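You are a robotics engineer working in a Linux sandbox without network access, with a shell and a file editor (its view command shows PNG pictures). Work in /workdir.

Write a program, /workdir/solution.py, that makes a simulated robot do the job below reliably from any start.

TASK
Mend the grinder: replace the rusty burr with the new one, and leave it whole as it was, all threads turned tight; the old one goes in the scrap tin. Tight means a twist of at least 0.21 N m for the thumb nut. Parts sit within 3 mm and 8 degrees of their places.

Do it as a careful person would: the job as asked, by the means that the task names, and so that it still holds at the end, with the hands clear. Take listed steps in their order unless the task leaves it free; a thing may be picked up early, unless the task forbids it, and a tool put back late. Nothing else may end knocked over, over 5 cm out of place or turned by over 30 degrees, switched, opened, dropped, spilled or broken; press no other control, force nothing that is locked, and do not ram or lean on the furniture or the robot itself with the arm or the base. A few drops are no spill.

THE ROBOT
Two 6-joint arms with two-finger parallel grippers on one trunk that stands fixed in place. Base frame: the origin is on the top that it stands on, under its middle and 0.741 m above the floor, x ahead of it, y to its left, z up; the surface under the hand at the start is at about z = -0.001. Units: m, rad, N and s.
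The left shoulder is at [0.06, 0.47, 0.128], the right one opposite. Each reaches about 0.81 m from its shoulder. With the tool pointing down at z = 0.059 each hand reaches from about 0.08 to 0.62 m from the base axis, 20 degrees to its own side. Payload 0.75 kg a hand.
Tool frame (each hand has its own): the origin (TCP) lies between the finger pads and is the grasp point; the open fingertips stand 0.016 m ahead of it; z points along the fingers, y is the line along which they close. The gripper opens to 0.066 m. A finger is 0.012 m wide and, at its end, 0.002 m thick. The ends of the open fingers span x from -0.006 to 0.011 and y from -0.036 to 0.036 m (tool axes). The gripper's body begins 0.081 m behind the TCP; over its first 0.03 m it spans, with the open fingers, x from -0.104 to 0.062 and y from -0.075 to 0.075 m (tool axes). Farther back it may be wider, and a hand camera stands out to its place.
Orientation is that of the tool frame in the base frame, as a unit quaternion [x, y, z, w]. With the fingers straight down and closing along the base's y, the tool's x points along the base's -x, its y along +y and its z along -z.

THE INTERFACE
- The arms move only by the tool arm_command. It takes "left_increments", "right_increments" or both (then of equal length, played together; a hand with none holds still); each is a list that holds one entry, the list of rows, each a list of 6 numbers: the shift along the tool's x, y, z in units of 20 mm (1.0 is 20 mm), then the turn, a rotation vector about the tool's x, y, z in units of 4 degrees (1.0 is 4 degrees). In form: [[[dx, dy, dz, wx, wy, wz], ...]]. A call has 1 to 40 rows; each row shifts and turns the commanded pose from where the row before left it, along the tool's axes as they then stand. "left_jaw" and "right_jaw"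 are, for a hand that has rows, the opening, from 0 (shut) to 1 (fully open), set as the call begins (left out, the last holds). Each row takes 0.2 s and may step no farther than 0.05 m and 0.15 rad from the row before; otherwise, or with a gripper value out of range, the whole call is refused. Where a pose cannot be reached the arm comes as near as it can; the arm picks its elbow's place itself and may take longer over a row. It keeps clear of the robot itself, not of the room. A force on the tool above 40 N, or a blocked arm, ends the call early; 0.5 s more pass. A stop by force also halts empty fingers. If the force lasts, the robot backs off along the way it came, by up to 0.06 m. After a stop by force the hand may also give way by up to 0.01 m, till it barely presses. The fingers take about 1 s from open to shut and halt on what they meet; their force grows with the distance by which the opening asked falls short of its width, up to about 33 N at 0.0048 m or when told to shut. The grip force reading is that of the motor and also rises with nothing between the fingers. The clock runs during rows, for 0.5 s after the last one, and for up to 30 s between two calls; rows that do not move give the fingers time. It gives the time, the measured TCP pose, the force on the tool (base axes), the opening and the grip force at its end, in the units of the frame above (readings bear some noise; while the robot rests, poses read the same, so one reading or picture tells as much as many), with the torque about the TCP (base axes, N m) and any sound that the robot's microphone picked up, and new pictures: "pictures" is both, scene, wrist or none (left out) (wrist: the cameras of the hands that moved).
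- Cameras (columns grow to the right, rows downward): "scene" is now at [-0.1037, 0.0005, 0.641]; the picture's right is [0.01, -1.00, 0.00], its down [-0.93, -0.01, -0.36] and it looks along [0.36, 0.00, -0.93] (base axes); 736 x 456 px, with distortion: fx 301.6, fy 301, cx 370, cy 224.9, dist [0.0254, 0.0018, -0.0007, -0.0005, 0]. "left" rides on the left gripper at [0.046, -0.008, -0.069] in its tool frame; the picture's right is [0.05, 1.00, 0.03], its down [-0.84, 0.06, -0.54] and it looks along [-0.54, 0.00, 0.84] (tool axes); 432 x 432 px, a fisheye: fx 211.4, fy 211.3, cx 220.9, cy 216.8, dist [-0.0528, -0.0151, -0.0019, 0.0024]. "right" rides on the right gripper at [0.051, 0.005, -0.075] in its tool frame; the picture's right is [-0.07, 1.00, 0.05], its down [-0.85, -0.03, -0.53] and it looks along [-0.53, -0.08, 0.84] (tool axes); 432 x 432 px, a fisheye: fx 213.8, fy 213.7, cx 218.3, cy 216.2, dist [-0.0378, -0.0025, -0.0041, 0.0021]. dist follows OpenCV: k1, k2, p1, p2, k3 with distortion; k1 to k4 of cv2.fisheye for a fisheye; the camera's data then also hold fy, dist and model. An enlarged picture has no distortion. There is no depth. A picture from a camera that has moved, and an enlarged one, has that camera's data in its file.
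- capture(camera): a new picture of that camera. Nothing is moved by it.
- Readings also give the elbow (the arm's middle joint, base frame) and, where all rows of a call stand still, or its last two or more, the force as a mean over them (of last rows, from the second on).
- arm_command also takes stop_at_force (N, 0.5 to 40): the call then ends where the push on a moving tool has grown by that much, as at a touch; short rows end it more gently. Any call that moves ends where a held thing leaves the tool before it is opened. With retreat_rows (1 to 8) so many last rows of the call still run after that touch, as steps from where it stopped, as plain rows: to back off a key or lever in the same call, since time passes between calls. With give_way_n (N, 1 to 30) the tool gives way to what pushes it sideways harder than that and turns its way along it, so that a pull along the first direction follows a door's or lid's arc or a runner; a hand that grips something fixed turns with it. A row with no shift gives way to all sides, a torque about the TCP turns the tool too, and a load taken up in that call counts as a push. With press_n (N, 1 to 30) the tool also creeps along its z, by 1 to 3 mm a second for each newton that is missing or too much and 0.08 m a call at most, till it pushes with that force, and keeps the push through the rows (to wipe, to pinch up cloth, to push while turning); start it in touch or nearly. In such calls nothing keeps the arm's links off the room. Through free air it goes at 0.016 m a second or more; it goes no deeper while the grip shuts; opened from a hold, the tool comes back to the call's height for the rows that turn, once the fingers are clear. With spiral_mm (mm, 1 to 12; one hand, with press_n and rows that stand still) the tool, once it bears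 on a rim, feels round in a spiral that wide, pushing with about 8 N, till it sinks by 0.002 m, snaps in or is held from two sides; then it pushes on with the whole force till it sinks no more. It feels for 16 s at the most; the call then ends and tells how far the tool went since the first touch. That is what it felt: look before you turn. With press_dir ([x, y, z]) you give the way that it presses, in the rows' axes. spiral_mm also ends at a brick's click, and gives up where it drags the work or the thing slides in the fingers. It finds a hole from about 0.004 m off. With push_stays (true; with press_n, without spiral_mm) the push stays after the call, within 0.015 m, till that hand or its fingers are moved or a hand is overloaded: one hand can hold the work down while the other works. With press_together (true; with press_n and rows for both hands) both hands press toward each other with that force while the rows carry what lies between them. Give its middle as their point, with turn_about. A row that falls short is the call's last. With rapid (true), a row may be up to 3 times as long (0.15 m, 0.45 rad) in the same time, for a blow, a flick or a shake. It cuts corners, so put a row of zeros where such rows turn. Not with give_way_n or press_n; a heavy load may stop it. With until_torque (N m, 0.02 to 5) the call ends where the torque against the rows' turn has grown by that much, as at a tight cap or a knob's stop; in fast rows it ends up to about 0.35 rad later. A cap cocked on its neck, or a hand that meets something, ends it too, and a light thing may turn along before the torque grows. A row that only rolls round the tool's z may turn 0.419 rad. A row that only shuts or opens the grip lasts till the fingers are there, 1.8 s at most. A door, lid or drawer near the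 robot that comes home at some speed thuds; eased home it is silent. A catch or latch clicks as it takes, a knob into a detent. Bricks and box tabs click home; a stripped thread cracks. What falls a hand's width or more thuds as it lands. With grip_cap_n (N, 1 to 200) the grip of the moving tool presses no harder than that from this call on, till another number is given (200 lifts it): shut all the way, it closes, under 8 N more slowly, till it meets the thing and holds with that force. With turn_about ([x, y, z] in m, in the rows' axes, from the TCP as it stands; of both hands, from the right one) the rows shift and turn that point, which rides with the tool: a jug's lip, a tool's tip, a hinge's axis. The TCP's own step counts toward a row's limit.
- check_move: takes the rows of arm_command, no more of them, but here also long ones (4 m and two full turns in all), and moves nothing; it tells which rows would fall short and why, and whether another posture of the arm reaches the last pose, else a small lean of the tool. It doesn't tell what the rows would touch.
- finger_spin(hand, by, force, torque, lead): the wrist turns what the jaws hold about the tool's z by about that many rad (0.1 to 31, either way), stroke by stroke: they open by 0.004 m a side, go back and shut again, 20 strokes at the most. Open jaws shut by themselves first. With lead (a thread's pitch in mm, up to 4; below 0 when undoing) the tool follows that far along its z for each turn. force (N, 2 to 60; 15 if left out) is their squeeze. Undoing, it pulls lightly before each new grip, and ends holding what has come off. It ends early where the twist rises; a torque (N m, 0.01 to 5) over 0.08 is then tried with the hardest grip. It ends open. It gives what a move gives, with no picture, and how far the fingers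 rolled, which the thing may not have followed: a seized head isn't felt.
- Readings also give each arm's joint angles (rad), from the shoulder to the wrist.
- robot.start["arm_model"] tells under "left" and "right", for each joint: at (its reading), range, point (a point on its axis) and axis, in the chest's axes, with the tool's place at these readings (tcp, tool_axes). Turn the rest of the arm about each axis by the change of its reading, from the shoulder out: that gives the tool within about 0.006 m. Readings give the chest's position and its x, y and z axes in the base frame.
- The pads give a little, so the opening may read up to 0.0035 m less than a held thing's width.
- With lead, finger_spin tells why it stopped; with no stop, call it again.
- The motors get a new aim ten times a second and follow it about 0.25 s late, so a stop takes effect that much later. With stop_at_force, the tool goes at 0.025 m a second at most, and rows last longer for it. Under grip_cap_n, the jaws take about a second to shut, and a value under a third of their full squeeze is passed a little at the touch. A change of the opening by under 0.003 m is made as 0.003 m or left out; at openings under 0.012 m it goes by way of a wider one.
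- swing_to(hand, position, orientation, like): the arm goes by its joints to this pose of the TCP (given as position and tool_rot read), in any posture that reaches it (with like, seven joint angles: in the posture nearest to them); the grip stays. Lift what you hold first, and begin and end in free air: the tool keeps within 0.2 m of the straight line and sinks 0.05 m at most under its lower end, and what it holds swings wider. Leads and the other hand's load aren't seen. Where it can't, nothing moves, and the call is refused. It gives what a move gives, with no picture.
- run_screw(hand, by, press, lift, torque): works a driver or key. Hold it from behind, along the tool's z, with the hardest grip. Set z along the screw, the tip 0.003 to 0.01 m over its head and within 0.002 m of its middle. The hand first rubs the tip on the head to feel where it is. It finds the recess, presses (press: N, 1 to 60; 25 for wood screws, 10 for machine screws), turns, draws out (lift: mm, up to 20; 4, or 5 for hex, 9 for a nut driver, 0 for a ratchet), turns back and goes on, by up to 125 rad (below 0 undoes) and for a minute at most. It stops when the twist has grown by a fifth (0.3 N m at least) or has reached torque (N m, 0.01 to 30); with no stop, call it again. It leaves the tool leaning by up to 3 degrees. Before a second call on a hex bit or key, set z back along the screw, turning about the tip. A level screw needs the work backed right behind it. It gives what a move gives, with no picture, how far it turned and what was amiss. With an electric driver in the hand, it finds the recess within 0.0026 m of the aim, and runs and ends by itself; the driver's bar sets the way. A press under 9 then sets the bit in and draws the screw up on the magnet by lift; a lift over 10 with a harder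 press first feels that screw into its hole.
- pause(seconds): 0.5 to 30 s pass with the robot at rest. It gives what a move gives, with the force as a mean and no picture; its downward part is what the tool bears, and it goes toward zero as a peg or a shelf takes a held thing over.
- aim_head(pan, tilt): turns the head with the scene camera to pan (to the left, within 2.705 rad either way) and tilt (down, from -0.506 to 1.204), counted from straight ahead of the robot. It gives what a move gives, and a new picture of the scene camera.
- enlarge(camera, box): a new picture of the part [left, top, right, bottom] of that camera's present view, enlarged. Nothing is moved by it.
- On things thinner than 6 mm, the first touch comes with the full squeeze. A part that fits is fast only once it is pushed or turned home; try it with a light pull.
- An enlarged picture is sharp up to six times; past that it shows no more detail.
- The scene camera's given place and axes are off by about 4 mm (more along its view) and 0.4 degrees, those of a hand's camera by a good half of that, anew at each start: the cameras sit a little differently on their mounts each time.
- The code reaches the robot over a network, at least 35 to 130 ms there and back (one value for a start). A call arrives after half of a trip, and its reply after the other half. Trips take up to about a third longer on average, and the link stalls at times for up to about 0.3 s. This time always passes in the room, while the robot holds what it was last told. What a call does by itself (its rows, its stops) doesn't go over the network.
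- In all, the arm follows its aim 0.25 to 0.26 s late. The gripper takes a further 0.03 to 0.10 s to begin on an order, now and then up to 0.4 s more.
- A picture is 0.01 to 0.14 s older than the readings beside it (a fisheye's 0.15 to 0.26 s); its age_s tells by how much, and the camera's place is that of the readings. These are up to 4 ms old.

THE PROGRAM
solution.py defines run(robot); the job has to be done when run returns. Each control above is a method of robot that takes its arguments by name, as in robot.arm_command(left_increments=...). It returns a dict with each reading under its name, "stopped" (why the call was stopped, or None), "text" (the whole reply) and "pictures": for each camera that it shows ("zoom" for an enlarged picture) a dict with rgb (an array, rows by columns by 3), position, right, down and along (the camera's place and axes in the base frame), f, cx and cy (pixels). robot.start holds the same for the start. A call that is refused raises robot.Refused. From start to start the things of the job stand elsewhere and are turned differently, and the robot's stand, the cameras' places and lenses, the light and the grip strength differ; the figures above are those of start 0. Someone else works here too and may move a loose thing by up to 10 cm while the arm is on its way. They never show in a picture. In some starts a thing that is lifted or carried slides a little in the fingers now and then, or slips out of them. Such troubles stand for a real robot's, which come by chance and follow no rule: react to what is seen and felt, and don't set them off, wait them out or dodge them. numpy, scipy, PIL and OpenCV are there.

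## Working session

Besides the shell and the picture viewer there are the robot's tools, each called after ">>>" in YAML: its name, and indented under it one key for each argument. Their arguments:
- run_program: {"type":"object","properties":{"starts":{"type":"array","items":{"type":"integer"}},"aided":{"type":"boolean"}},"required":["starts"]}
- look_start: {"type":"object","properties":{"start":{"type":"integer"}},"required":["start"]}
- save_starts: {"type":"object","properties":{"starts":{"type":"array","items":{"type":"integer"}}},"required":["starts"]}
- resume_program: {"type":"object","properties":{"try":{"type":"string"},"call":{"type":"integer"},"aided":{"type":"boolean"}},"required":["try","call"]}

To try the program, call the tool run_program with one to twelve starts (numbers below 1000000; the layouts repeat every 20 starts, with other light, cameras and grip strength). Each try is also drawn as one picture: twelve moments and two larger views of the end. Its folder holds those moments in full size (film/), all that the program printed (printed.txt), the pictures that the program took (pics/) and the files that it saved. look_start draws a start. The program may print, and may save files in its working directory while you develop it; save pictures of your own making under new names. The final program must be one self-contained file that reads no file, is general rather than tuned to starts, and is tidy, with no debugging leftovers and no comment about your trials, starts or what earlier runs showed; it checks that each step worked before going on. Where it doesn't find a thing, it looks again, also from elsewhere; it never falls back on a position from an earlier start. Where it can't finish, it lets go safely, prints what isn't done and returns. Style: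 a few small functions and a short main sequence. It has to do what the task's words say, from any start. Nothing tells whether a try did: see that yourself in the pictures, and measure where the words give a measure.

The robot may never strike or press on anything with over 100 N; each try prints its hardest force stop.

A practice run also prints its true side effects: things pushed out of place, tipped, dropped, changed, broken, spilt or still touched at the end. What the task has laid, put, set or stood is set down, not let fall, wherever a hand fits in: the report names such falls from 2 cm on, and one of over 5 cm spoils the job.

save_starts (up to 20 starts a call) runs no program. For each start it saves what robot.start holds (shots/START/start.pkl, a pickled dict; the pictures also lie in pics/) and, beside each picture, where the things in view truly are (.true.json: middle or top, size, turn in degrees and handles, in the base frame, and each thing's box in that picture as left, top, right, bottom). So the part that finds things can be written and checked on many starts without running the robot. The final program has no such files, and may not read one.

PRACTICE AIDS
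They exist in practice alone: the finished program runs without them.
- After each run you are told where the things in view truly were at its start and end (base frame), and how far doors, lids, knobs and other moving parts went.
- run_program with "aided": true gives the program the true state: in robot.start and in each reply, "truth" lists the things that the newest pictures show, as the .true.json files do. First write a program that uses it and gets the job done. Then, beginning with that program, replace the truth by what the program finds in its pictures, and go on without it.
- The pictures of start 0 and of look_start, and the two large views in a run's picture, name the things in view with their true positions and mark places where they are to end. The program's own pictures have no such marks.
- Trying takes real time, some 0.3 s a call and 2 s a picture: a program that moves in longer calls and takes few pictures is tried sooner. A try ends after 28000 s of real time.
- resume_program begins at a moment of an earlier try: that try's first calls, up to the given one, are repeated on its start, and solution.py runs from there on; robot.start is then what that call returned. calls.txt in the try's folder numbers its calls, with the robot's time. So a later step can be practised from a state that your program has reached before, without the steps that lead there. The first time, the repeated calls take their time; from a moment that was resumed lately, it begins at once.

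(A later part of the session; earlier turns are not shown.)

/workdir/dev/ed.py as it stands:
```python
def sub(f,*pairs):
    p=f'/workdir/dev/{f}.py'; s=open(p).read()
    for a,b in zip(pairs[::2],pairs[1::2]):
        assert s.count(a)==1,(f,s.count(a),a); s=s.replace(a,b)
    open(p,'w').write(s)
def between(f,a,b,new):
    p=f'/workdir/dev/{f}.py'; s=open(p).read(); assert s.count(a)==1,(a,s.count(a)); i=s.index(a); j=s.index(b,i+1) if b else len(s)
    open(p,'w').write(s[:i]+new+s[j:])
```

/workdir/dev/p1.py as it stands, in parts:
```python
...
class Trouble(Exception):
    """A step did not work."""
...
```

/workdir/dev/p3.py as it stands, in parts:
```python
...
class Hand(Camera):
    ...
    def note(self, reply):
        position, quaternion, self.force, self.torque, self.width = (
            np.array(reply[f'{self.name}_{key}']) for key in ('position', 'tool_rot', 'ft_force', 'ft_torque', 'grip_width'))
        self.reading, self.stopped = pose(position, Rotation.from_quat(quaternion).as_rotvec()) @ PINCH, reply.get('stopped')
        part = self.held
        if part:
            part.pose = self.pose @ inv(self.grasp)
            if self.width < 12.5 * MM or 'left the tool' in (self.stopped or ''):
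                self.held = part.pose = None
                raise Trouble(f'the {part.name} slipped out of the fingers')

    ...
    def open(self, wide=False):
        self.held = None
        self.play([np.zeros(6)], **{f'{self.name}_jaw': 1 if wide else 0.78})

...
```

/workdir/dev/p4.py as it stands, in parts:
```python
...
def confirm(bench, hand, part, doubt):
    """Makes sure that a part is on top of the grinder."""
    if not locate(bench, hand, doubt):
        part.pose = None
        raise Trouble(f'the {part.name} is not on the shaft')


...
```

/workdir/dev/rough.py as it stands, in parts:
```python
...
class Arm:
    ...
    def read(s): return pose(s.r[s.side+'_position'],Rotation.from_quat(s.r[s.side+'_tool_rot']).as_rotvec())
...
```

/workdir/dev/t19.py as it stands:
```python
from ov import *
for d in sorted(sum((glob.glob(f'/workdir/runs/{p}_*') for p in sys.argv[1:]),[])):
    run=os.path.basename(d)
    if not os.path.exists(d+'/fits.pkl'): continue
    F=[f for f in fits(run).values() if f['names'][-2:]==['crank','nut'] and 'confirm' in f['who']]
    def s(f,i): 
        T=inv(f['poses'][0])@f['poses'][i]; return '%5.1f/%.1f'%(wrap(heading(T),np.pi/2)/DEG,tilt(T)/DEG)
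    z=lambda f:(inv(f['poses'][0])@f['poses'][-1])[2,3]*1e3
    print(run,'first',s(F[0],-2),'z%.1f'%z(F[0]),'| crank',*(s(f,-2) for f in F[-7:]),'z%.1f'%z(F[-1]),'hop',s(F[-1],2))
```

```bash
cd /workdir/dev && cat p2.py; cat lg.py | head -40; grep -n -i 'trouble\|slipped\|not done' ../runs/028_start72/printed.txt | head -30
```

```text
# ---------------------------------------------------------------- the grinder's parts, each standing on z = 0

BASE = [Lathe([(0, 0), (57.6, 0), (57.6, 7.3), (42, 8), (34.1, 29), (35.6, 60), (39.7, 66), (39.7, 74.3), (35.85, 75),
               (35.85, 83), (28.8, 83), (28.8, 75), (0, 75)], (1, 2, 7, 9, 10), (3, 4, 6, 8)),
        *(Lathe([(0, 7), (3.6, 7), (3.6, 12.2), (0, 12.2)], (2,), at=(x, y, 0)) for x in (35.4, -35.4) for y in (35.4, -35.4)),
        Lathe([(0, 0), (10.5, 0), (10.5, 35), (0, 35)], (2,), (1,), at=(0, -30, 52.5), turn=(112, 0, 0)),
        box((-4.25, -4.25, 75), (4.25, 4.25, 164), [(0, 1, 2, 3, 0), (0, 4), (1, 5), (2, 6), (3, 7)]),
        Lathe([(0, 164), (3.8, 164), (3.8, 175.3), (3.05, 176.8), (0, 176.8)], (3,), (1,))]
HOPPER = [Lathe([(22.3, 0), (26.7, 0), (26.7, 32), (45.85, 67.9), (42.3, 67.9), (22.3, 32)], (1, 3, 4, 5), (1, 2)),
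          Lathe([(6.9, 54), (12.5, 54), (12.5, 78), (6.9, 78)], (2, 3), (1,)),
          *(box((x, -4.9, 62), (x + 30, 4.9, 67.3), [(0, 1), (2, 3)]) for x in (12, -42))]
CRANK = [Lathe([(5, 0), (14, 0), (14, 12), (5, 12)], (1, 2), (1,)), square(4.8, 0), square(4.8, 12),
         box((13, -7.1, 1.2), (77, 7.1, 5.7), [(0, 1), (2, 3), (4, 5), (6, 7)]),
         Lathe([(0, 6), (6.5, 6), (6.5, 16), (10.8, 20.5), (10.8, 33), (8, 36), (0, 36)], (3, 4), (3,), at=(69.9, 0, 0))]
NUT = [Lathe([(4.25, 0), (10.3, 0), (10.3, 5.3), (14.68, 5.3), (14.68, 17), (4.25, 17)], range(6), (1,), lobes=1.07)]
BURR = [Lathe([(5, 0), (18.9, 0), (18.9, 4.5), (11, 25.6), (10.5, 25.6), (10.5, 44), (5, 44)], (1, 4, 5), (1, 2, 4)),
        square(4.84, 0), square(4.84, 44)]
TIN_SIDES = [(-57, -50), (57, -50), (65, -42), (65, 42), (57, 50), (-57, 50), (-65, 42), (-65, -42)]
TIN = [Tray([(x, y, z) for z in (26.5, 4.5) for x, y in TIN_SIDES])]

STUD_TIP, SHOULDER, LEAD, NUT_GRIP, TIGHT = 176.8 * MM, 164 * MM, 1.25 * MM / (2 * np.pi), 11, 0.21
FINGER = [(9.5, 0.1, 16.8), (-0.6, -0.1, 16), (16.3, 17.8, -20), (-13.9, 3.6, -20),
          (23, 35.5, -57), (-27, 7.2, -56), (23, 7.2, -57), (-27, 35.5, -57)]


def fingers(width):
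    """The two fingers in the tool's frame."""
    return [Hull((FINGER + width / 2 / MM * Y) * (1, side, 1), [(2, 0, 1, 3)]) for side in (1, -1)]


def pinches(point, twists, leans):
    """Poses of a hand that pinches a part at this point (mm), turned against it and leaning by these degrees."""
    return [pose(np.array(point) * MM, twist * DEG * Z) @ pose(turn=-lean * DEG * Y) for twist in twists for lean in leans]


class Thing:
    """Something on the table. It looks the same after a turn by `period` degrees and may lie tipped over by one of `tips`
    (degrees about x, then y). `pose` is where it was last seen."""

    def __init__(self, name, shape, period, tips=()):
        self.name, self.shape, self.period, self.pose = name, shape, period * DEG, None
        self.points = all_edges(shape, X)[0]
        self.middle = (self.points.min(0) + self.points.max(0)) / 2
        self.radius = norm(self.points - self.middle, axis=1).max()
        tipped = [pose(turn=y * DEG * Y) @ pose(turn=x * DEG * X) @ pose(-self.middle) for x, y in tips]
        self.stances = [pose(-self.middle * (1, 1, 0)), *(raised(T, -self.bottom(T)) for T in tipped)]
        flips = [inv(self.stances[0]) @ T for T in self.stances if abs(T[2, 2]) > 0.9]
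        self.spins = [flip @ turn for flip in flips for turn in turns(min(30, period / 2) if period < 360 else 360, period)]

    @property
    def centre(self):
        return apply(self.pose, self.middle)

    def bottom(self, T):
        return apply(T, self.points)[:, 2].min()

    def gap(self, other):
        return across(self.centre, other.centre) - self.radius - other.radius

    def aspects(self):
        """The ways in which it may lie on a spot that look different from afar."""
        return [turn @ stance for stance in self.stances
                for turn in turns(15, 360 if abs(stance[2, 2]) < 0.9 else self.period / DEG if self.period > 2 else 1)]


class Part(Thing):
    """A part that goes on the shaft, at the height `seat` with this `play` (mm, degrees); its hole begins `mouth` over its
    foot. `grasps` are for fitting it, `rescues` for getting it back on its foot."""

    def __init__(self, name, shape, period, tips, seat, play, grasps, rescues, mouth=0):
        super().__init__(name, shape, period, tips)
        self.seat, self.mouth, self.play, self.grasps, self.rescues = seat * MM, mouth * MM, spread(*play), grasps, rescues

    def rolled(self, places):
        """The places, and those to which it can roll from them."""
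        return [T @ roll for T in places for roll in turns(45 if self.period < 4 and abs(T[2, 2]) < 0.5 else 360)]


def make_parts():
    """The rusty and the new burr, the hopper, the crank and the thumb nut."""
    leans, all_round, flats = range(-140, 141, 7), range(0, 360, 15), range(0, 360, 45)
    by_faces = [pose(8.5 * MM * Z) @ turn @ pose(turn=side * 90 * DEG * X) for turn in turns(15) for side in (1, -1)]
    return [*(Part(name, BURR, 90, [(102, 0)], 75, (0.3, (0.5, 0.5, 4)),
                   pinches(35 * Z, all_round, range(0, 50, 10)), pinches(35 * Z, all_round, leans))
              for name in ('rusty burr', 'new burr')),
            Part('hopper', HOPPER, 180, [(74, 0)], 75, (0.5, (0.5, 0.5, 6)),
                 pinches(68 * Z, (-25, 0, 25, 155, 180, 205), range(0, 50, 10)),
                 pinches(71 * Z, (-35, -18, 0, 18, 35, 145, 162, 180, 198, 215), range(-55, 70, 5))
                 + pinches(24 * Z, all_round, (-110, -100, -90, 90, 100, 110)), mouth=54),
            Part('crank', CRANK, 360, [(81, 5), (-81, 5)], 154, ((0.4, 0.4, 1), (1.5, 5, 4)),
                 pinches(8.5 * Z, (160, 180, 200), (0, 10, 20)), pinches((70, 0, 27), all_round, leans)),
            Part('thumb nut', NUT, 45, [(90, 0), (180, 0)], 171.5, ((0.3, 0.3, 1.5), (1, 1, 15)),
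                 pinches(NUT_GRIP * Z, flats, (0, 10, 20)), pinches(9 * Z, flats, range(-127, 233, 9)) + by_faces)]
import sys,re,glob
run=sys.argv[1]; a=int(sys.argv[2]); b=int(sys.argv[3]); pat=sys.argv[4] if len(sys.argv)>4 else ''
f=glob.glob(f'/workdir/runs/{run}*/dev.log')[0]; c=0
for l in open(f):
    m=re.search(r'\bc(\d+)',l)
    if m and 'TRUE' not in l: c=int(m.group(1))
    if a<=c<=b and ('TRUE' not in l or pat=='TRUE') and (pat=='TRUE' or re.search(pat,l)):
        l=l.strip().replace('play<','').replace('fit_grinder<','')
        if l.startswith('FIT'):
            parts=re.findall(r'(\S+) (\d\.\d\d) (\([^)]*\))',l)
            l=' '.join(l.split()[:3])+' '+' '.join(f'{n} {q}'+(p if i in (0,len(parts)-1) else '') for i,(n,q,p) in enumerate(parts))
        else: l=re.sub(r'\) [HP]\(',lambda m:m.group(0),l)
        if len(sys.argv)>5: l=re.sub(r' \([^)]*\) (?=[HP]\()',' ',l)
        print(l[:210])
1:[c189] Trouble: the hopper slipped out of the fingers.
2:[c190] Trouble: the right arm does not get through.
3:[c191] Trouble: the right arm does not get through.
4:[c192] Trouble: the right arm does not get through.
5:[c193] Trouble: the right arm does not get through.
6:[c194] Trouble: the right arm does not get through.
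7:[c195] Trouble: the right arm does not get through.
8:[c196] Trouble: the right arm does not get through.
9:[c197] Trouble: the right arm does not get through.
10:[c198] Trouble: the right arm does not get through.
11:[c199] Trouble: the right arm does not get through.
12:[c200] Trouble: the right arm does not get through.
13:[c203] Trouble: the right arm does not get through.
14:[c204] Trouble: the right arm does not get through.
15:Not done: take off the hopper; put the rusty burr in the scrap tin; stand the parts ready; put on the new burr; put on the hopper; put on the crank; put on the thumb nut; tighten the thumb nut; check that the rusty burr is still in the scrap tin; get the hands clear.
```

```bash
cd /workdir/dev && python3 lg.py 028_start72 180 194 '' s; sed -n 186,192p ../runs/028_start72/calls.txt | cut -c1-300; python3 lg.py 028_start55 126 136 '' 
```

```text
c180 t309 r move<lower H(0.2,0.6,162.4|h-179.7 t0.0,-10.0) F[1 2 4] M-0.02 w51.7
c181 t310 r move<lower H(-0.3,-0.3,154.8|h-179.6 t0.1,-9.9) F[0 1 4] M0.05 w51.7
c182 t311 r move<lower H(-0.2,-0.0,152.4|h-179.7 t0.0,-10.0) F[0 3 4] M0.01 w51.7
c183 t311 r move<lower H(-0.3,-0.2,149.3|h-179.7 t0.0,-10.0) F[0 2 4] M0.02 w51.7
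c184 t312 r move<lower H(-0.4,0.0,146.7|h-179.7 t0.0,-10.0) F[1 1 4] M-0.02 w51.7
c185 t313 r move<lower H(-0.5,-0.2,144.3|h-179.7 t0.1,-9.7) F[0 0 2] M0.02 w51.7
c186 t314 r move<lower H(0.3,-0.3,142.9|h-179.7 t0.1,-9.6) F[0 2 5] M-0.01 w51.7
c187 t315 r close<take_off H(0.4,0.2,142.9|h-179.8 t0.0,-9.5) F[0 0 3] M-0.05 w24.5
c188 t316 r move<lift P(2.1,-0.3,81.2|h0.5 t0.0,-0.7) F[-2 -4 -7] M0.04 w24.5
TROUBLE c189 the hopper slipped out of the fingers
c189 t318 r move<lift H(1.8,-0.3,162.5|h-179.9 t0.1,-8.3) F[-2 -6 -5] M0.03 w9.0 stopped in row 4 (right hand): the held thing left the tool; the comma
c190 t319 r move<go H(2.0,-0.3,163.7|h-179.8 t0.9,-4.9) F[2 1 6] M-0.01 w9.0 stopped in row 4 (right hand): the force on the tool passed its limit
TROUBLE c190 the right arm does not get through
c191 t320 r move<go H(1.7,-0.2,164.6|h-179.8 t1.1,-2.8) F[ 2 10  8] M-0.03 w9.0 stopped in row 4 (right hand): the force on the tool passed its limit
TROUBLE c191 the right arm does not get through
c192 t322 r move<go H(1.6,-0.0,165.5|h-179.8 t1.6,-0.2) F[ 2 10  8] M-0.02 w9.0 stopped in row 4 (right hand): the force on the tool passed its limit
TROUBLE c192 the right arm does not get through
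c193 t323 r move<go H(1.7,0.1,166.4|h-179.9 t2.2,2.3) F[ 2 10  9] M-0.04 w9.0 stopped in row 4 (right hand): the force on the tool passed its limit
TROUBLE c193 the right arm does not get through
c194 t325 r move<go H(1.5,0.1,167.1|h-179.8 t2.5,4.4) F[ 2 12  8] M-0.04 w9.0 stopped in row 4 (right hand): the force on the tool passed its limit
TROUBLE c194 the right arm does not get through
186 313.9 s arm_command
187 315.1 s arm_command
188 316.1 s arm_command
189 317.7 s arm_command
190 319.1 s arm_command
191 320.5 s arm_command
192 321.8 s arm_command
c126 t226 r move<lift (174.5,-18.9,169.2|h65.9 t0.5,0.4) P(-0.3,-0.2,161.4|h0.2 t1.0,7.4) F[-2 -7 -6] M-0.02 w26.6
c127 t227 r move<lift (174.1,-20.0,179.4|h65.9 t0.6,0.9) P(0.9,-0.6,171.6|h0.2 t0.7,7.0) F[-2 -5 -5] M-0.04 w26.6
c128 t229 r move<lift (175.1,-18.1,196.1|h65.8 t0.6,0.1) P(-1.2,0.4,188.3|h0.1 t1.0,7.8) F[-2 -6 -5] M0.03 w26.6
c129 t230 r move<lift (174.8,-19.2,205.8|h65.7 t0.5,0.3) P(-0.0,0.2,198.0|h0.1 t1.1,7.5) F[-1 -1 -4] M0.01 w26.6
c130 t233 r move<go (17.8,-124.8,206.2|h109.2 t-1.2,4.6) P(117.5,-149.1,198.3|h43.6 t1.1,3.0) F[-2 10  1] M0.00 w26.6
c131 t233 r move<go (17.8,-124.9,206.4|h109.2 t-1.2,4.4) P(117.6,-149.1,198.5|h43.6 t1.2,3.1) F[-1  9  2] M-0.02 w26.6
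c132 t234 r move<go (17.8,-124.9,206.4|h109.2 t-1.2,4.4) P(117.6,-149.1,198.5|h43.6 t1.2,3.1) F[-1  9  1] M-0.02 w26.6
TROUBLE c132 the right arm does not get through
c133 t235 r move<go (18.3,-127.1,211.5|h109.2 t-1.1,5.0) P(119.8,-148.4,203.6|h43.7 t0.9,2.6) F[ 0  1 -6] M0.01 w26.6
c134 t240 r move<go (270.0,-469.0,303.5|h0.5 t2.0,1.0) P(442.2,129.9,295.6|h-65.2 t-0.6,7.4) F[-5  0 -6] M-0.01 w26.6
c135 t241 r move<go (271.1,-470.6,309.4|h-0.5 t0.3,0.3) P(443.9,131.1,301.6|h-66.1 t1.2,7.5) F[ 0  0 -7] M0.04 w26.6
```

```bash
cd /workdir/dev && python3 - <<'E'
from ed import *
sub('p3',"""                self.held = part.pose = None
                raise Trouble(f'the {part.name} slipped""","""                part.pose = None
                self.open()
                raise Trouble(f'the {part.name} slipped""")
E
./mk.sh p1.py p2.py p3.py p4.py log.py && python3 -c "import ast;ast.parse(open('/workdir/solution.py').read())" && grep -n -B6 -A2 'slipped out' p3.py
```

```text
72-        part = self.held
73-        if part:
74-            part.pose = self.pose @ inv(self.grasp)
75-            if self.width < 12.5 * MM or 'left the tool' in (self.stopped or ''):
76-                part.pose = None
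77-                self.open()
78:                raise Trouble(f'the {part.name} slipped out of the fingers')
79-
80-    def rest(self):
```

>>> run_program:
  starts: [72,63,64,65,66,67,68,69,70,71,73,74]

```text
start 72: the program ran to its end; ended at 952 s after 677 calls; force stops 0; side effects: none; picture: runs/029_start72/film.png
truly, at the start (base frame, m): new burr middle [0.068, -0.196, 0.012], turned 13.0 degrees; brass hopper middle [0.149, 0.002, 0.104], turned -87.0 degrees; grinder handle middle [0.15, -0.031, 0.161], turned -87.0 degrees; thumb nut middle [0.149, 0.002, 0.164], turned -87.0 degrees; rusty burr middle [0.149, 0.002, 0.087], turned -87.0 degrees; scrap tin top [0.183, 0.158, -0.006], turned -96.0 degrees; leaflet middle [0.434, -0.321, 0.123], turned -98.0 degrees; scrap tin middle [0.183, 0.158, 0.004], turned -96.0 degrees
truly, at the end (base frame, m): new burr middle [0.149, 0.002, 0.087], turned 3.0 degrees; brass hopper middle [0.149, 0.003, 0.104], turned -87.0 degrees; grinder handle middle [0.15, -0.031, 0.161], turned -88.0 degrees; thumb nut middle [0.149, 0.002, 0.164], turned 164.0 degrees; rusty burr middle [0.184, 0.152, 0.016], turned -80.0 degrees; scrap tin top [0.183, 0.158, -0.006], turned -96.0 degrees; leaflet middle [0.434, -0.321, 0.123], turned -98.0 degrees
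[c92] Trouble: the thumb nut slipped out of the fingers.
The grinder is mended.
real 1107s cpu 74s

start 63: the program ran to its end; ended at 902 s after 693 calls; force stops 0; side effects: none; picture: runs/029_start63/film.png
truly, at the start (base frame, m): new burr middle [0.193, -0.205, 0.02], turned 174.0 degrees; brass hopper middle [0.229, -0.115, 0.112], turned -84.0 degrees; grinder handle middle [0.232, -0.149, 0.168], turned -84.0 degrees; thumb nut middle [0.229, -0.115, 0.173], turned -70.0 degrees; rusty burr middle [0.229, -0.115, 0.095], turned -84.0 degrees; scrap tin top [0.197, 0.171, 0.002], turned -71.0 degrees; leaflet middle [0.493, -0.244, 0.131], turned -96.0 degrees
truly, at the end (base frame, m): new burr middle [0.228, -0.115, 0.095], turned -174.0 degrees; brass hopper middle [0.229, -0.115, 0.112], turned -83.0 degrees; grinder handle middle [0.231, -0.148, 0.169], turned -86.0 degrees; thumb nut middle [0.229, -0.115, 0.172], turned -58.0 degrees; rusty burr middle [0.199, 0.161, 0.024], turned -80.0 degrees; scrap tin top [0.197, 0.171, 0.002], turned -71.0 degrees; leaflet middle [0.493, -0.244, 0.131], turned -96.0 degrees; scrap tin middle [0.197, 0.171, 0.012], turned -71.0 degrees
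The grinder is mended.
real 1076s cpu 65s

start 64: the program ran to its end; ended at 908 s after 688 calls; force stops 0; side effects: none; picture: runs/029_start64/film.png
truly, at the start (base frame, m): new burr middle [0.135, -0.167, 0.022], turned 141.0 degrees; brass hopper middle [0.216, -0.067, 0.114], turned -84.0 degrees; grinder handle middle [0.219, -0.101, 0.171], turned -84.0 degrees; thumb nut middle [0.216, -0.067, 0.173], turned -84.0 degrees; rusty burr middle [0.216, -0.067, 0.097], turned -84.0 degrees; scrap tin top [0.303, 0.194, 0.004], turned -121.0 degrees; leaflet middle [0.442, -0.202, 0.132], turned -79.0 degrees; scrap tin middle [0.303, 0.194, 0.014], turned -121.0 degrees
truly, at the end (base frame, m): new burr middle [0.216, -0.067, 0.097], turned 95.0 degrees; brass hopper middle [0.216, -0.066, 0.114], turned -86.0 degrees; grinder handle middle [0.218, -0.101, 0.171], turned -87.0 degrees; thumb nut middle [0.216, -0.067, 0.173], turned 77.0 degrees; rusty burr middle [0.315, 0.18, 0.026], turned -61.0 degrees; scrap tin top [0.303, 0.194, 0.004], turned -121.0 degrees; leaflet middle [0.442, -0.202, 0.132], turned -79.0 degrees; scrap tin middle [0.303, 0.194, 0.014], turned -121.0 degrees
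The grinder is mended.
real 1055s cpu 61s

start 65: the program ran to its end; ended at 971 s after 738 calls; force stops 0; side effects: none; picture: runs/029_start65/film.png
truly, at the start (base frame, m): new burr middle [0.24, -0.139, 0.018], turned -174.0 degrees; brass hopper middle [0.18, -0.082, 0.11], turned -89.0 degrees; grinder handle middle [0.18, -0.116, 0.167], turned -89.0 degrees; thumb nut middle [0.18, -0.082, 0.169], turned -89.0 degrees; rusty burr middle [0.18, -0.082, 0.093], turned -89.0 degrees; scrap tin top [0.079, 0.203, 0.0], turned -53.0 degrees; leaflet middle [0.479, -0.264, 0.128], turned -90.0 degrees
truly, at the end (base frame, m): new burr middle [0.18, -0.082, 0.093], turned -90.0 degrees; brass hopper middle [0.18, -0.081, 0.11], turned -90.0 degrees; grinder handle middle [0.179, -0.115, 0.167], turned -91.0 degrees; thumb nut middle [0.18, -0.082, 0.169], turned -153.0 degrees; rusty burr middle [0.084, 0.195, 0.022], turned -97.0 degrees; scrap tin top [0.079, 0.203, 0.0], turned -53.0 degrees; leaflet middle [0.479, -0.264, 0.128], turned -90.0 degrees
The grinder is mended.
real 1148s cpu 72s

start 66: the program ran to its end; ended at 1518 s after 1258 calls; force stops 0; side effects: none; picture: runs/029_start66/film.png
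truly, at the start (base frame, m): new burr middle [0.298, -0.115, 0.02], turned -39.0 degrees; brass hopper middle [0.376, -0.045, 0.112], turned -95.0 degrees; grinder handle middle [0.373, -0.079, 0.167], turned -95.0 degrees; thumb nut middle [0.376, -0.045, 0.174], turned 126.0 degrees; rusty burr middle [0.376, -0.045, 0.095], turned -95.0 degrees; scrap tin top [0.35, 0.134, 0.002], turned -91.0 degrees; scrap tin middle [0.35, 0.134, 0.012], turned -91.0 degrees
truly, at the end (base frame, m): new burr middle [0.376, -0.044, 0.095], turned -6.0 degrees; brass hopper middle [0.377, -0.044, 0.112], turned -96.0 degrees; grinder handle middle [0.373, -0.078, 0.169], turned -96.0 degrees; thumb nut middle [0.376, -0.045, 0.172], turned -113.0 degrees; rusty burr middle [0.354, 0.131, 0.024], turned -80.0 degrees; scrap tin top [0.35, 0.134, 0.002], turned -91.0 degrees; leaflet middle [0.635, -0.378, 0.131], turned -85.0 degrees
The grinder is mended.
real 1601s cpu 90s

start 67: the program ran to its end; ended at 858 s after 676 calls; force stops 0; side effects: none; picture: runs/029_start67/film.png
truly, at the start (base frame, m): new burr middle [0.223, -0.089, 0.013], turned -138.0 degrees; brass hopper middle [0.331, -0.108, 0.105], turned -86.0 degrees; grinder handle middle [0.333, -0.142, 0.16], turned -86.0 degrees; thumb nut middle [0.331, -0.108, 0.166], turned 179.0 degrees; rusty burr middle [0.331, -0.108, 0.088], turned -86.0 degrees; scrap tin top [0.234, 0.152, -0.005], turned -93.0 degrees; leaflet middle [0.544, -0.388, 0.123], turned -98.0 degrees
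truly, at the end (base frame, m): new burr middle [0.331, -0.107, 0.088], turned 95.0 degrees; brass hopper middle [0.331, -0.107, 0.105], turned -86.0 degrees; grinder handle middle [0.332, -0.141, 0.162], turned -87.0 degrees; thumb nut middle [0.331, -0.108, 0.164], turned 77.0 degrees; rusty burr middle [0.246, 0.151, 0.017], turned -59.0 degrees; scrap tin top [0.234, 0.152, -0.005], turned -93.0 degrees; leaflet middle [0.544, -0.388, 0.123], turned -98.0 degrees
The grinder is mended.
real 1018s cpu 59s

start 68: the program ran to its end; ended at 1584 s after 1325 calls; force stops 0; side effects: none; picture: runs/029_start68/film.png
truly, at the start (base frame, m): new burr middle [0.368, -0.135, 0.021], turned 65.0 degrees; brass hopper middle [0.332, -0.012, 0.113], turned -84.0 degrees; grinder handle middle [0.336, -0.046, 0.169], turned -84.0 degrees; thumb nut middle [0.332, -0.012, 0.173], turned 174.0 degrees; rusty burr middle [0.332, -0.012, 0.096], turned -84.0 degrees; scrap tin top [0.179, 0.14, 0.003], turned -60.0 degrees; scrap tin middle [0.179, 0.14, 0.013], turned -60.0 degrees; leaflet middle [0.616, -0.14, 0.132], turned -73.0 degrees
truly, at the end (base frame, m): new burr middle [0.332, -0.012, 0.096], turned 96.0 degrees; brass hopper middle [0.333, -0.012, 0.113], turned -85.0 degrees; grinder handle middle [0.335, -0.045, 0.17], turned -84.0 degrees; thumb nut middle [0.332, -0.012, 0.173], turned -76.0 degrees; rusty burr middle [0.178, 0.134, 0.025], turned -101.0 degrees; scrap tin top [0.179, 0.14, 0.003], turned -60.0 degrees
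The grinder is mended.
real 1683s cpu 77s

start 69: the program ran to its end; ended at 976 s after 688 calls; force stops 0; side effects: none; picture: runs/029_start69/film.png
truly, at the start (base frame, m): new burr middle [0.248, -0.194, 0.019], turned -35.0 degrees; brass hopper middle [0.323, -0.072, 0.111], turned -95.0 degrees; grinder handle middle [0.32, -0.105, 0.168], turned -95.0 degrees; thumb nut middle [0.323, -0.072, 0.17], turned -95.0 degrees; rusty burr middle [0.323, -0.072, 0.094], turned -95.0 degrees; scrap tin top [0.315, 0.206, 0.001], turned -121.0 degrees; leaflet middle [0.504, -0.321, 0.129], turned -86.0 degrees; scrap tin middle [0.315, 0.206, 0.011], turned -121.0 degrees
truly, at the end (base frame, m): new burr middle [0.324, -0.071, 0.094], turned -5.0 degrees; brass hopper middle [0.324, -0.071, 0.111], turned -95.0 degrees; grinder handle middle [0.32, -0.105, 0.168], turned -97.0 degrees; thumb nut middle [0.323, -0.072, 0.17], turned 111.0 degrees; rusty burr middle [0.326, 0.198, 0.023], turned -80.0 degrees; scrap tin top [0.315, 0.206, 0.001], turned -121.0 degrees; leaflet middle [0.504, -0.321, 0.129], turned -86.0 degrees; scrap tin middle [0.315, 0.206, 0.011], turned -121.0 degrees
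The grinder is mended.
real 1120s cpu 60s

start 70: the program ran to its end; ended at 949 s after 733 calls; force stops 0; side effects: none; picture: runs/029_start70/film.png
truly, at the start (base frame, m): new burr middle [0.149, -0.279, 0.02], turned 21.0 degrees; brass hopper middle [0.172, -0.039, 0.112], turned -91.0 degrees; grinder handle middle [0.172, -0.074, 0.167], turned -91.0 degrees; thumb nut middle [0.172, -0.039, 0.174], turned -135.0 degrees; rusty burr middle [0.172, -0.039, 0.095], turned -91.0 degrees; scrap tin top [0.148, 0.155, 0.002], turned -90.0 degrees; leaflet middle [0.389, -0.281, 0.131], turned -95.0 degrees
truly, at the end (base frame, m): new burr middle [0.172, -0.04, 0.095], turned -2.0 degrees; brass hopper middle [0.173, -0.039, 0.112], turned -92.0 degrees; grinder handle middle [0.171, -0.073, 0.169], turned -93.0 degrees; thumb nut middle [0.172, -0.039, 0.172], turned -155.0 degrees; rusty burr middle [0.149, 0.15, 0.024], turned -80.0 degrees; scrap tin top [0.148, 0.155, 0.002], turned -90.0 degrees; leaflet middle [0.389, -0.281, 0.131], turned -95.0 degrees
The grinder is mended.
real 1132s cpu 132s

start 71: the program ran to its end; ended at 1320 s after 1058 calls; force stops 0; side effects: none; picture: runs/029_start71/film.png
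truly, at the start (base frame, m): new burr middle [0.302, -0.113, 0.012], turned -128.0 degrees; brass hopper middle [0.303, -0.006, 0.104], turned -93.0 degrees; grinder handle middle [0.302, -0.04, 0.16], turned -93.0 degrees; thumb nut middle [0.303, -0.006, 0.165], turned -14.0 degrees; rusty burr middle [0.303, -0.006, 0.087], turned -93.0 degrees; scrap tin top [0.194, 0.128, -0.006], turned -75.0 degrees; scrap tin middle [0.194, 0.128, 0.004], turned -75.0 degrees; leaflet middle [0.604, -0.211, 0.123], turned -95.0 degrees
truly, at the end (base frame, m): new burr middle [0.303, -0.006, 0.087], turned -93.0 degrees; brass hopper middle [0.304, -0.006, 0.104], turned -94.0 degrees; grinder handle middle [0.301, -0.039, 0.161], turned -94.0 degrees; thumb nut middle [0.303, -0.006, 0.164], turned -159.0 degrees; rusty burr middle [0.197, 0.125, 0.016], turned -99.0 degrees; scrap tin top [0.194, 0.128, -0.006], turned -75.0 degrees
[c476] Trouble: the new burr is not where it should be.
The grinder is mended.
real 1472s cpu 82s

start 73: the program ran to its end; ended at 951 s after 694 calls; force stops 0; side effects: none; picture: runs/029_start73/film.png
truly, at the start (base frame, m): new burr middle [0.036, -0.104, 0.021], turned 175.0 degrees; brass hopper middle [0.214, 0.006, 0.113], turned -92.0 degrees; grinder handle middle [0.213, -0.028, 0.17], turned -92.0 degrees; thumb nut middle [0.214, 0.006, 0.172], turned -92.0 degrees; rusty burr middle [0.214, 0.006, 0.096], turned -92.0 degrees; scrap tin top [0.232, 0.164, 0.003], turned -122.0 degrees; scrap tin middle [0.232, 0.164, 0.013], turned -122.0 degrees; leaflet middle [0.537, -0.196, 0.131], turned -94.0 degrees
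truly, at the end (base frame, m): new burr middle [0.214, 0.006, 0.096], turned 178.0 degrees; brass hopper middle [0.215, 0.006, 0.113], turned -93.0 degrees; grinder handle middle [0.212, -0.028, 0.17], turned -93.0 degrees; thumb nut middle [0.214, 0.006, 0.172], turned -156.0 degrees; rusty burr middle [0.234, 0.155, 0.025], turned -80.0 degrees; scrap tin top [0.232, 0.164, 0.003], turned -122.0 degrees; leaflet middle [0.537, -0.196, 0.131], turned -94.0 degrees
The grinder is mended.
real 1110s cpu 61s

start 74: the program ran to its end; ended at 960 s after 740 calls; force stops 0; side effects: none; picture: runs/029_start74/film.png
truly, at the start (base frame, m): new burr middle [0.143, -0.249, 0.016], turned -13.0 degrees; brass hopper middle [0.162, -0.098, 0.108], turned -85.0 degrees; grinder handle middle [0.164, -0.131, 0.165], turned -85.0 degrees; thumb nut middle [0.162, -0.098, 0.167], turned -85.0 degrees; rusty burr middle [0.162, -0.098, 0.091], turned -85.0 degrees; scrap tin top [0.023, 0.179, -0.002], turned -35.0 degrees; leaflet middle [0.439, -0.213, 0.126], turned -102.0 degrees
truly, at the end (base frame, m): new burr middle [0.162, -0.097, 0.091], turned 5.0 degrees; brass hopper middle [0.162, -0.097, 0.108], turned -86.0 degrees; grinder handle middle [0.163, -0.131, 0.165], turned -88.0 degrees; thumb nut middle [0.162, -0.098, 0.167], turned 166.0 degrees; rusty burr middle [0.018, 0.168, 0.02], turned -99.0 degrees; scrap tin top [0.023, 0.179, -0.002], turned -35.0 degrees; leaflet middle [0.439, -0.213, 0.126], turned -102.0 degrees
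[c484] Trouble: the crank is not where it should be.
The grinder is mended.
real 1181s cpu 119s
```

```bash
cd /workdir/runs && for d in 029_start*; do echo -n "$d: "; grep 'wring' $d/dev.log | grep -o ' M[-0-9.]*' | tr -d 'M\n' | tail -c 70; echo; done; echo; cat 02[6-9]_start*/dev.log | grep '^c[0-9]' | sed -E 's/.* w[0-9.]+ ?//' | sed -E 's/[0-9.]+/N/g' | sort | uniq -c | sort -rn | head -20
```

```text
029_start63:  0.00
029_start64:  -0.02
029_start65:  0.02
029_start66:  0.05
029_start67:  0.01
029_start68:  -0.02
029_start69:  0.03
029_start70:  0.02
029_start71:  -0.01
029_start72:  0.00
029_start73:  0.01
029_start74:  0.04

  35740 
     37 stopped in row N (right hand): the torque grew by the amount asked; th
     25 stopped in row N (right hand): it sank and bears again, or is held fro
     12 stopped in row N (right hand): the force on the tool passed its limit 
     10 stopped in row N (right hand): the torque grew by the amount asked; t
     10 stopped in row N (right hand): the held thing left the tool; the comma
      2 stopped in row N (right hand): the held thing left the tool; the comma thud
      2 stopped in row N (right hand): the held thing left the tool; the comm thud
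      2 stopped in row N (right hand): the held thing left the tool; the comm
      2 stopped in row N (right hand): the force on the tool passed its limit
```

View /workdir/runs/029_start72/film.png

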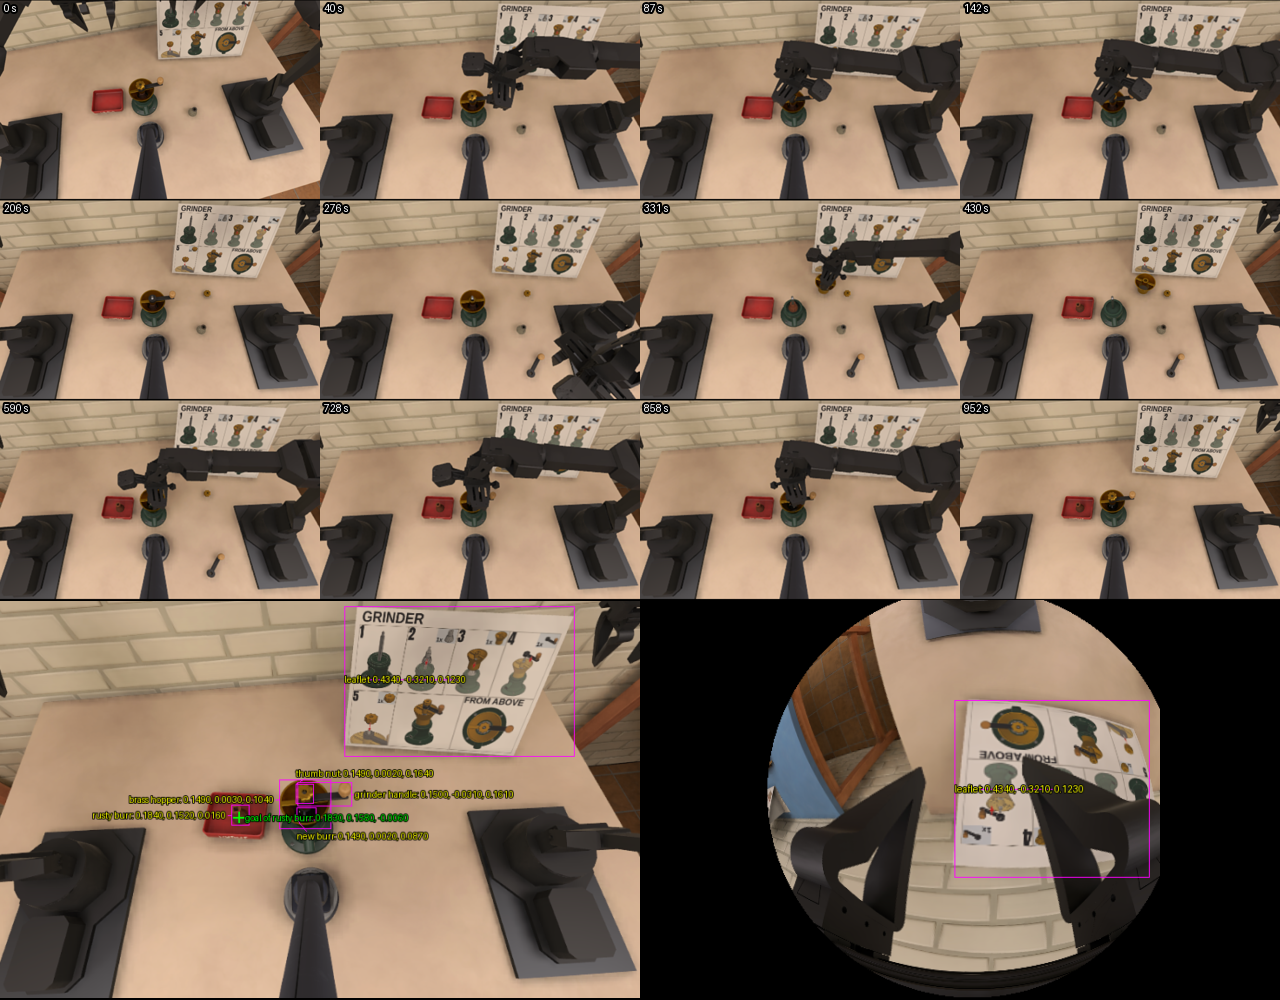

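```bash
cd /workdir/runs && for d in 029_start*; do echo -n "$d: "; grep '^c[0-9]' $d/dev.log | grep -B9 'open<wring' | grep -o ' M[-0-9.]*' | tr -d 'M\n'; echo; done; cd ../dev; python3 lg.py 029_start72 84 100 '' s; python3 t19.py 029
```

```text
029_start63:  -0.04 0.00 0.01 -0.01 0.01 0.11 0.29 0.43 0.47 0.00
029_start64:  0.00 0.03 0.02 -0.02 0.04 0.14 0.27 0.43 0.47 -0.02
029_start65:  -0.05 0.00 0.03 0.18 0.29 0.37 0.39 0.46 0.45 0.02
029_start66:  0.00 -0.03 0.05 0.19 0.32 0.36 0.39 0.44 0.45 0.05
029_start67:  0.01 -0.01 0.03 0.03 -0.03 0.13 0.29 0.42 0.44 0.01
029_start68:  0.09 0.23 0.28 0.37 0.36 0.40 0.38 0.46 0.46 -0.02
029_start69:  -0.01 -0.03 0.05 0.03 -0.03 0.09 0.30 0.45 0.50 0.03
029_start70:  -0.03 0.00 -0.01 -0.01 0.09 0.27 0.41 0.44 0.52 0.02
029_start71:  -0.09 -0.03 0.00 0.01 0.04 0.21 0.38 0.43 0.54 -0.01
029_start72:  -0.03 0.01 0.01 -0.01 0.13 0.31 0.39 0.45 0.49 0.00
029_start73:  0.05 -0.02 0.04 0.04 0.15 0.33 0.39 0.48 0.45 0.01
029_start74:  0.00 0.02 -0.03 0.16 0.27 0.34 0.31 0.42 0.45 0.04
c84 t181 r close<grip_nut H(-0.9,-0.2,180.4|h7.8 t-0.0,-0.2) F[ 1  7 -1] M0.01 w28.0
c85 t189 r move<turn_nut P(0.4,0.1,172.4|h53.6 t0.4,-0.2) F[0 5 0] M-0.01 w28.0
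c86 t190 r move<tug P(0.6,0.1,172.4|h53.6 t0.5,-0.2) F[ 0  1 -5] M-0.03 w28.0
c87 t191 r move<tug P(0.9,0.2,176.5|h53.8 t0.4,-0.3) F[-2 -6 -6] M-0.02 w28.0
c88 t192 r move<lift P(1.4,0.1,183.9|h53.8 t0.4,-0.2) F[-2 -6 -5] M-0.03 w28.0
c89 t192 r move<lift P(1.2,0.2,192.3|h53.8 t0.6,-0.1) F[-2 -8 -6] M-0.02 w28.0
c90 t193 r move<lift P(1.0,0.1,200.9|h53.9 t0.9,-0.0) F[ -3 -11  -6] M-0.02 w28.0
c92 t200 r open<note H(141.9,13.0,209.6|h159.5 t-0.0,0.0) F[1 0 0] M0.02 w51.2
TROUBLE c92 the thumb nut slipped out of the fingers
c92 t199 r move<go H(141.9,13.0,209.6|h159.5 t-0.0,0.0) F[1 0 0] M0.02 w51.2 stopped in row 21 (right hand): the held thing left the tool; the comm thud
c93 t201 r move<go H(142.2,12.3,227.9|h159.5 t0.1,0.4) F[-1 -4 -4] M-0.02 w51.2
c94 t205 r move<go H(478.7,97.1,311.7|h87.3 t1.4,0.4) F[-5  1 -6] M0.01 w51.2
FIT34 c96 sight<find<lay_aside nut 0.62(0.4,1.5,-0.2|h5.1 t-1.1,0.7)
FIT35 c96 sight<find<lay_aside nut 0.62(0.9,1.2,-0.2|h-17.2 t-1.3,0.5)
FIT36 c96 sight<find<lay_aside nut 0.84(-2.0,-0.0,-0.4|h-5.1 t-0.7,-0.2)
FIT37 c96 sight<find<lay_aside nut 0.81(-1.9,0.9,-0.6|h17.0 t1.6,0.9)
FIT38 c97 sight<find<lay_aside nut 0.78(0.7,-2.8,0.1|h-5.1 t-0.7,0.0)
FIT39 c97 sight<find<lay_aside nut 0.80(-0.4,-2.8,-0.3|h16.7 t1.6,1.0)
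FIT40 c97 sight<find<lay_aside nut 0.62(3.2,4.3,-0.5|h5.1 t-1.1,0.6)
FIT41 c97 sight<find<lay_aside nut 0.61(4.6,2.7,-0.6|h-17.2 t-1.3,0.5)
FIT42 c98 sight<find<lay_aside nut 0.00(0.0,0.0,0.0|h0.0 t0.0,0.0)
FIT43 c98 sight<find<lay_aside nut 0.00(0.0,0.0,0.0|h-0.0 t0.0,0.0)
FIT44 c98 sight<find<lay_aside nut 0.00(0.0,0.0,0.0|h0.0 t0.0,0.0)
FIT45 c98 sight<find<lay_aside nut 0.00(-0.0,0.0,0.0|h-0.0 t0.0,0.0)
FIT46 c99 sight<find<lay_aside nut 0.26(0.1,0.7,-0.1|h-2.1 t0.2,0.2)
FIT47 c99 sight<find<lay_aside nut 0.27(0.3,0.8,-0.0|h0.6 t0.5,0.3)
FIT48 c99 sight<find<lay_aside nut 0.25(0.1,5.7,-0.3|h-4.1 t-0.5,-0.9)
FIT49 c99 sight<find<lay_aside nut 0.26(1.7,3.5,-0.2|h0.7 t-0.7,-0.5)
FIT50 c100 sight<find<lay_aside nut 0.00(0.0,0.0,0.0|h0.0 t0.0,0.0)
FIT51 c100 sight<find<lay_aside nut 0.00(-0.0,0.0,0.0|h-0.0 t0.0,0.0)
FIT52 c100 sight<find<lay_aside nut 0.00(0.0,0.0,0.0|h0.0 t0.0,0.0)
FIT53 c100 sight<find<lay_aside nut 0.00(0.0,0.0,0.0|h-0.0 t0.0,0.0)
029_start63 first   0.1/3.2 z166.0 | crank   1.7/4.8   2.2/4.3   2.3/3.5   2.0/0.6  -0.5/1.1  -1.8/0.7  -1.4/0.6 z164.5 hop  -3.3/0.2
029_start64 first   0.3/0.7 z164.8 | crank   0.3/7.6   2.1/4.1   1.0/6.1   1.4/1.2   0.1/0.9  -2.2/0.7  -2.0/0.4 z164.4 hop  -0.2/0.3
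029_start65 first   0.3/0.8 z164.6 | crank   0.1/6.9  -0.0/7.4  -0.1/7.3  -1.0/5.0  -2.3/3.0  -1.8/0.7  -1.8/0.6 z164.5 hop   0.1/0.2
029_start66 first  -0.2/5.1 z166.3 | crank  -0.7/3.4  -0.7/2.7  -0.8/2.0  -0.8/1.2  -0.9/0.5  -0.9/0.5  -0.7/1.3 z164.5 hop   0.8/0.2
029_start67 first  -0.3/4.3 z166.7 | crank   2.2/5.7   3.2/5.5   3.7/5.2   2.6/4.1   2.4/2.1  -1.4/0.4  -1.4/0.6 z164.3 hop  -0.0/0.2
029_start68 first   0.6/2.3 z165.9 | crank  -0.4/3.4  -0.6/2.7  -0.5/2.0  -0.5/1.1  -0.3/1.6  -0.6/1.1  -0.6/1.4 z163.7 hop  -2.5/0.2
029_start69 first  -0.1/0.6 z164.9 | crank   2.1/4.9   3.1/2.9   3.1/2.8   2.0/4.2   2.0/2.1  -1.4/0.7  -1.1/0.7 z164.6 hop   0.2/0.2
029_start70 first   0.3/5.3 z166.8 | crank   0.1/7.7   0.1/7.4   0.1/7.5  -0.6/5.0  -2.2/2.7  -1.8/0.4  -1.7/0.4 z164.4 hop  -1.0/0.2
029_start71 first   0.6/4.0 z166.0 | crank   0.1/5.6  -0.6/4.6  -0.5/3.7  -0.4/2.7  -0.6/1.9  -1.2/0.6  -1.0/1.1 z164.3 hop   0.5/0.2
029_start72 first   0.5/0.7 z164.7 | crank  -0.1/7.8  -0.1/7.8  -0.2/7.6  -0.5/5.0  -2.1/2.6  -1.5/0.8  -1.1/0.4 z164.4 hop   0.9/0.3
029_start73 first   0.2/0.4 z164.6 | crank   0.2/7.5   0.1/7.5  -0.0/7.4  -0.9/5.0  -2.1/2.7  -1.6/1.2  -1.5/0.8 z164.4 hop  -1.7/0.3
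029_start74 first   0.3/0.6 z164.6 | crank   0.2/7.8   0.1/7.7  -0.1/7.7  -1.1/5.0  -2.2/3.0  -2.3/0.4  -2.2/0.2 z164.3 hop   0.2/0.0
```

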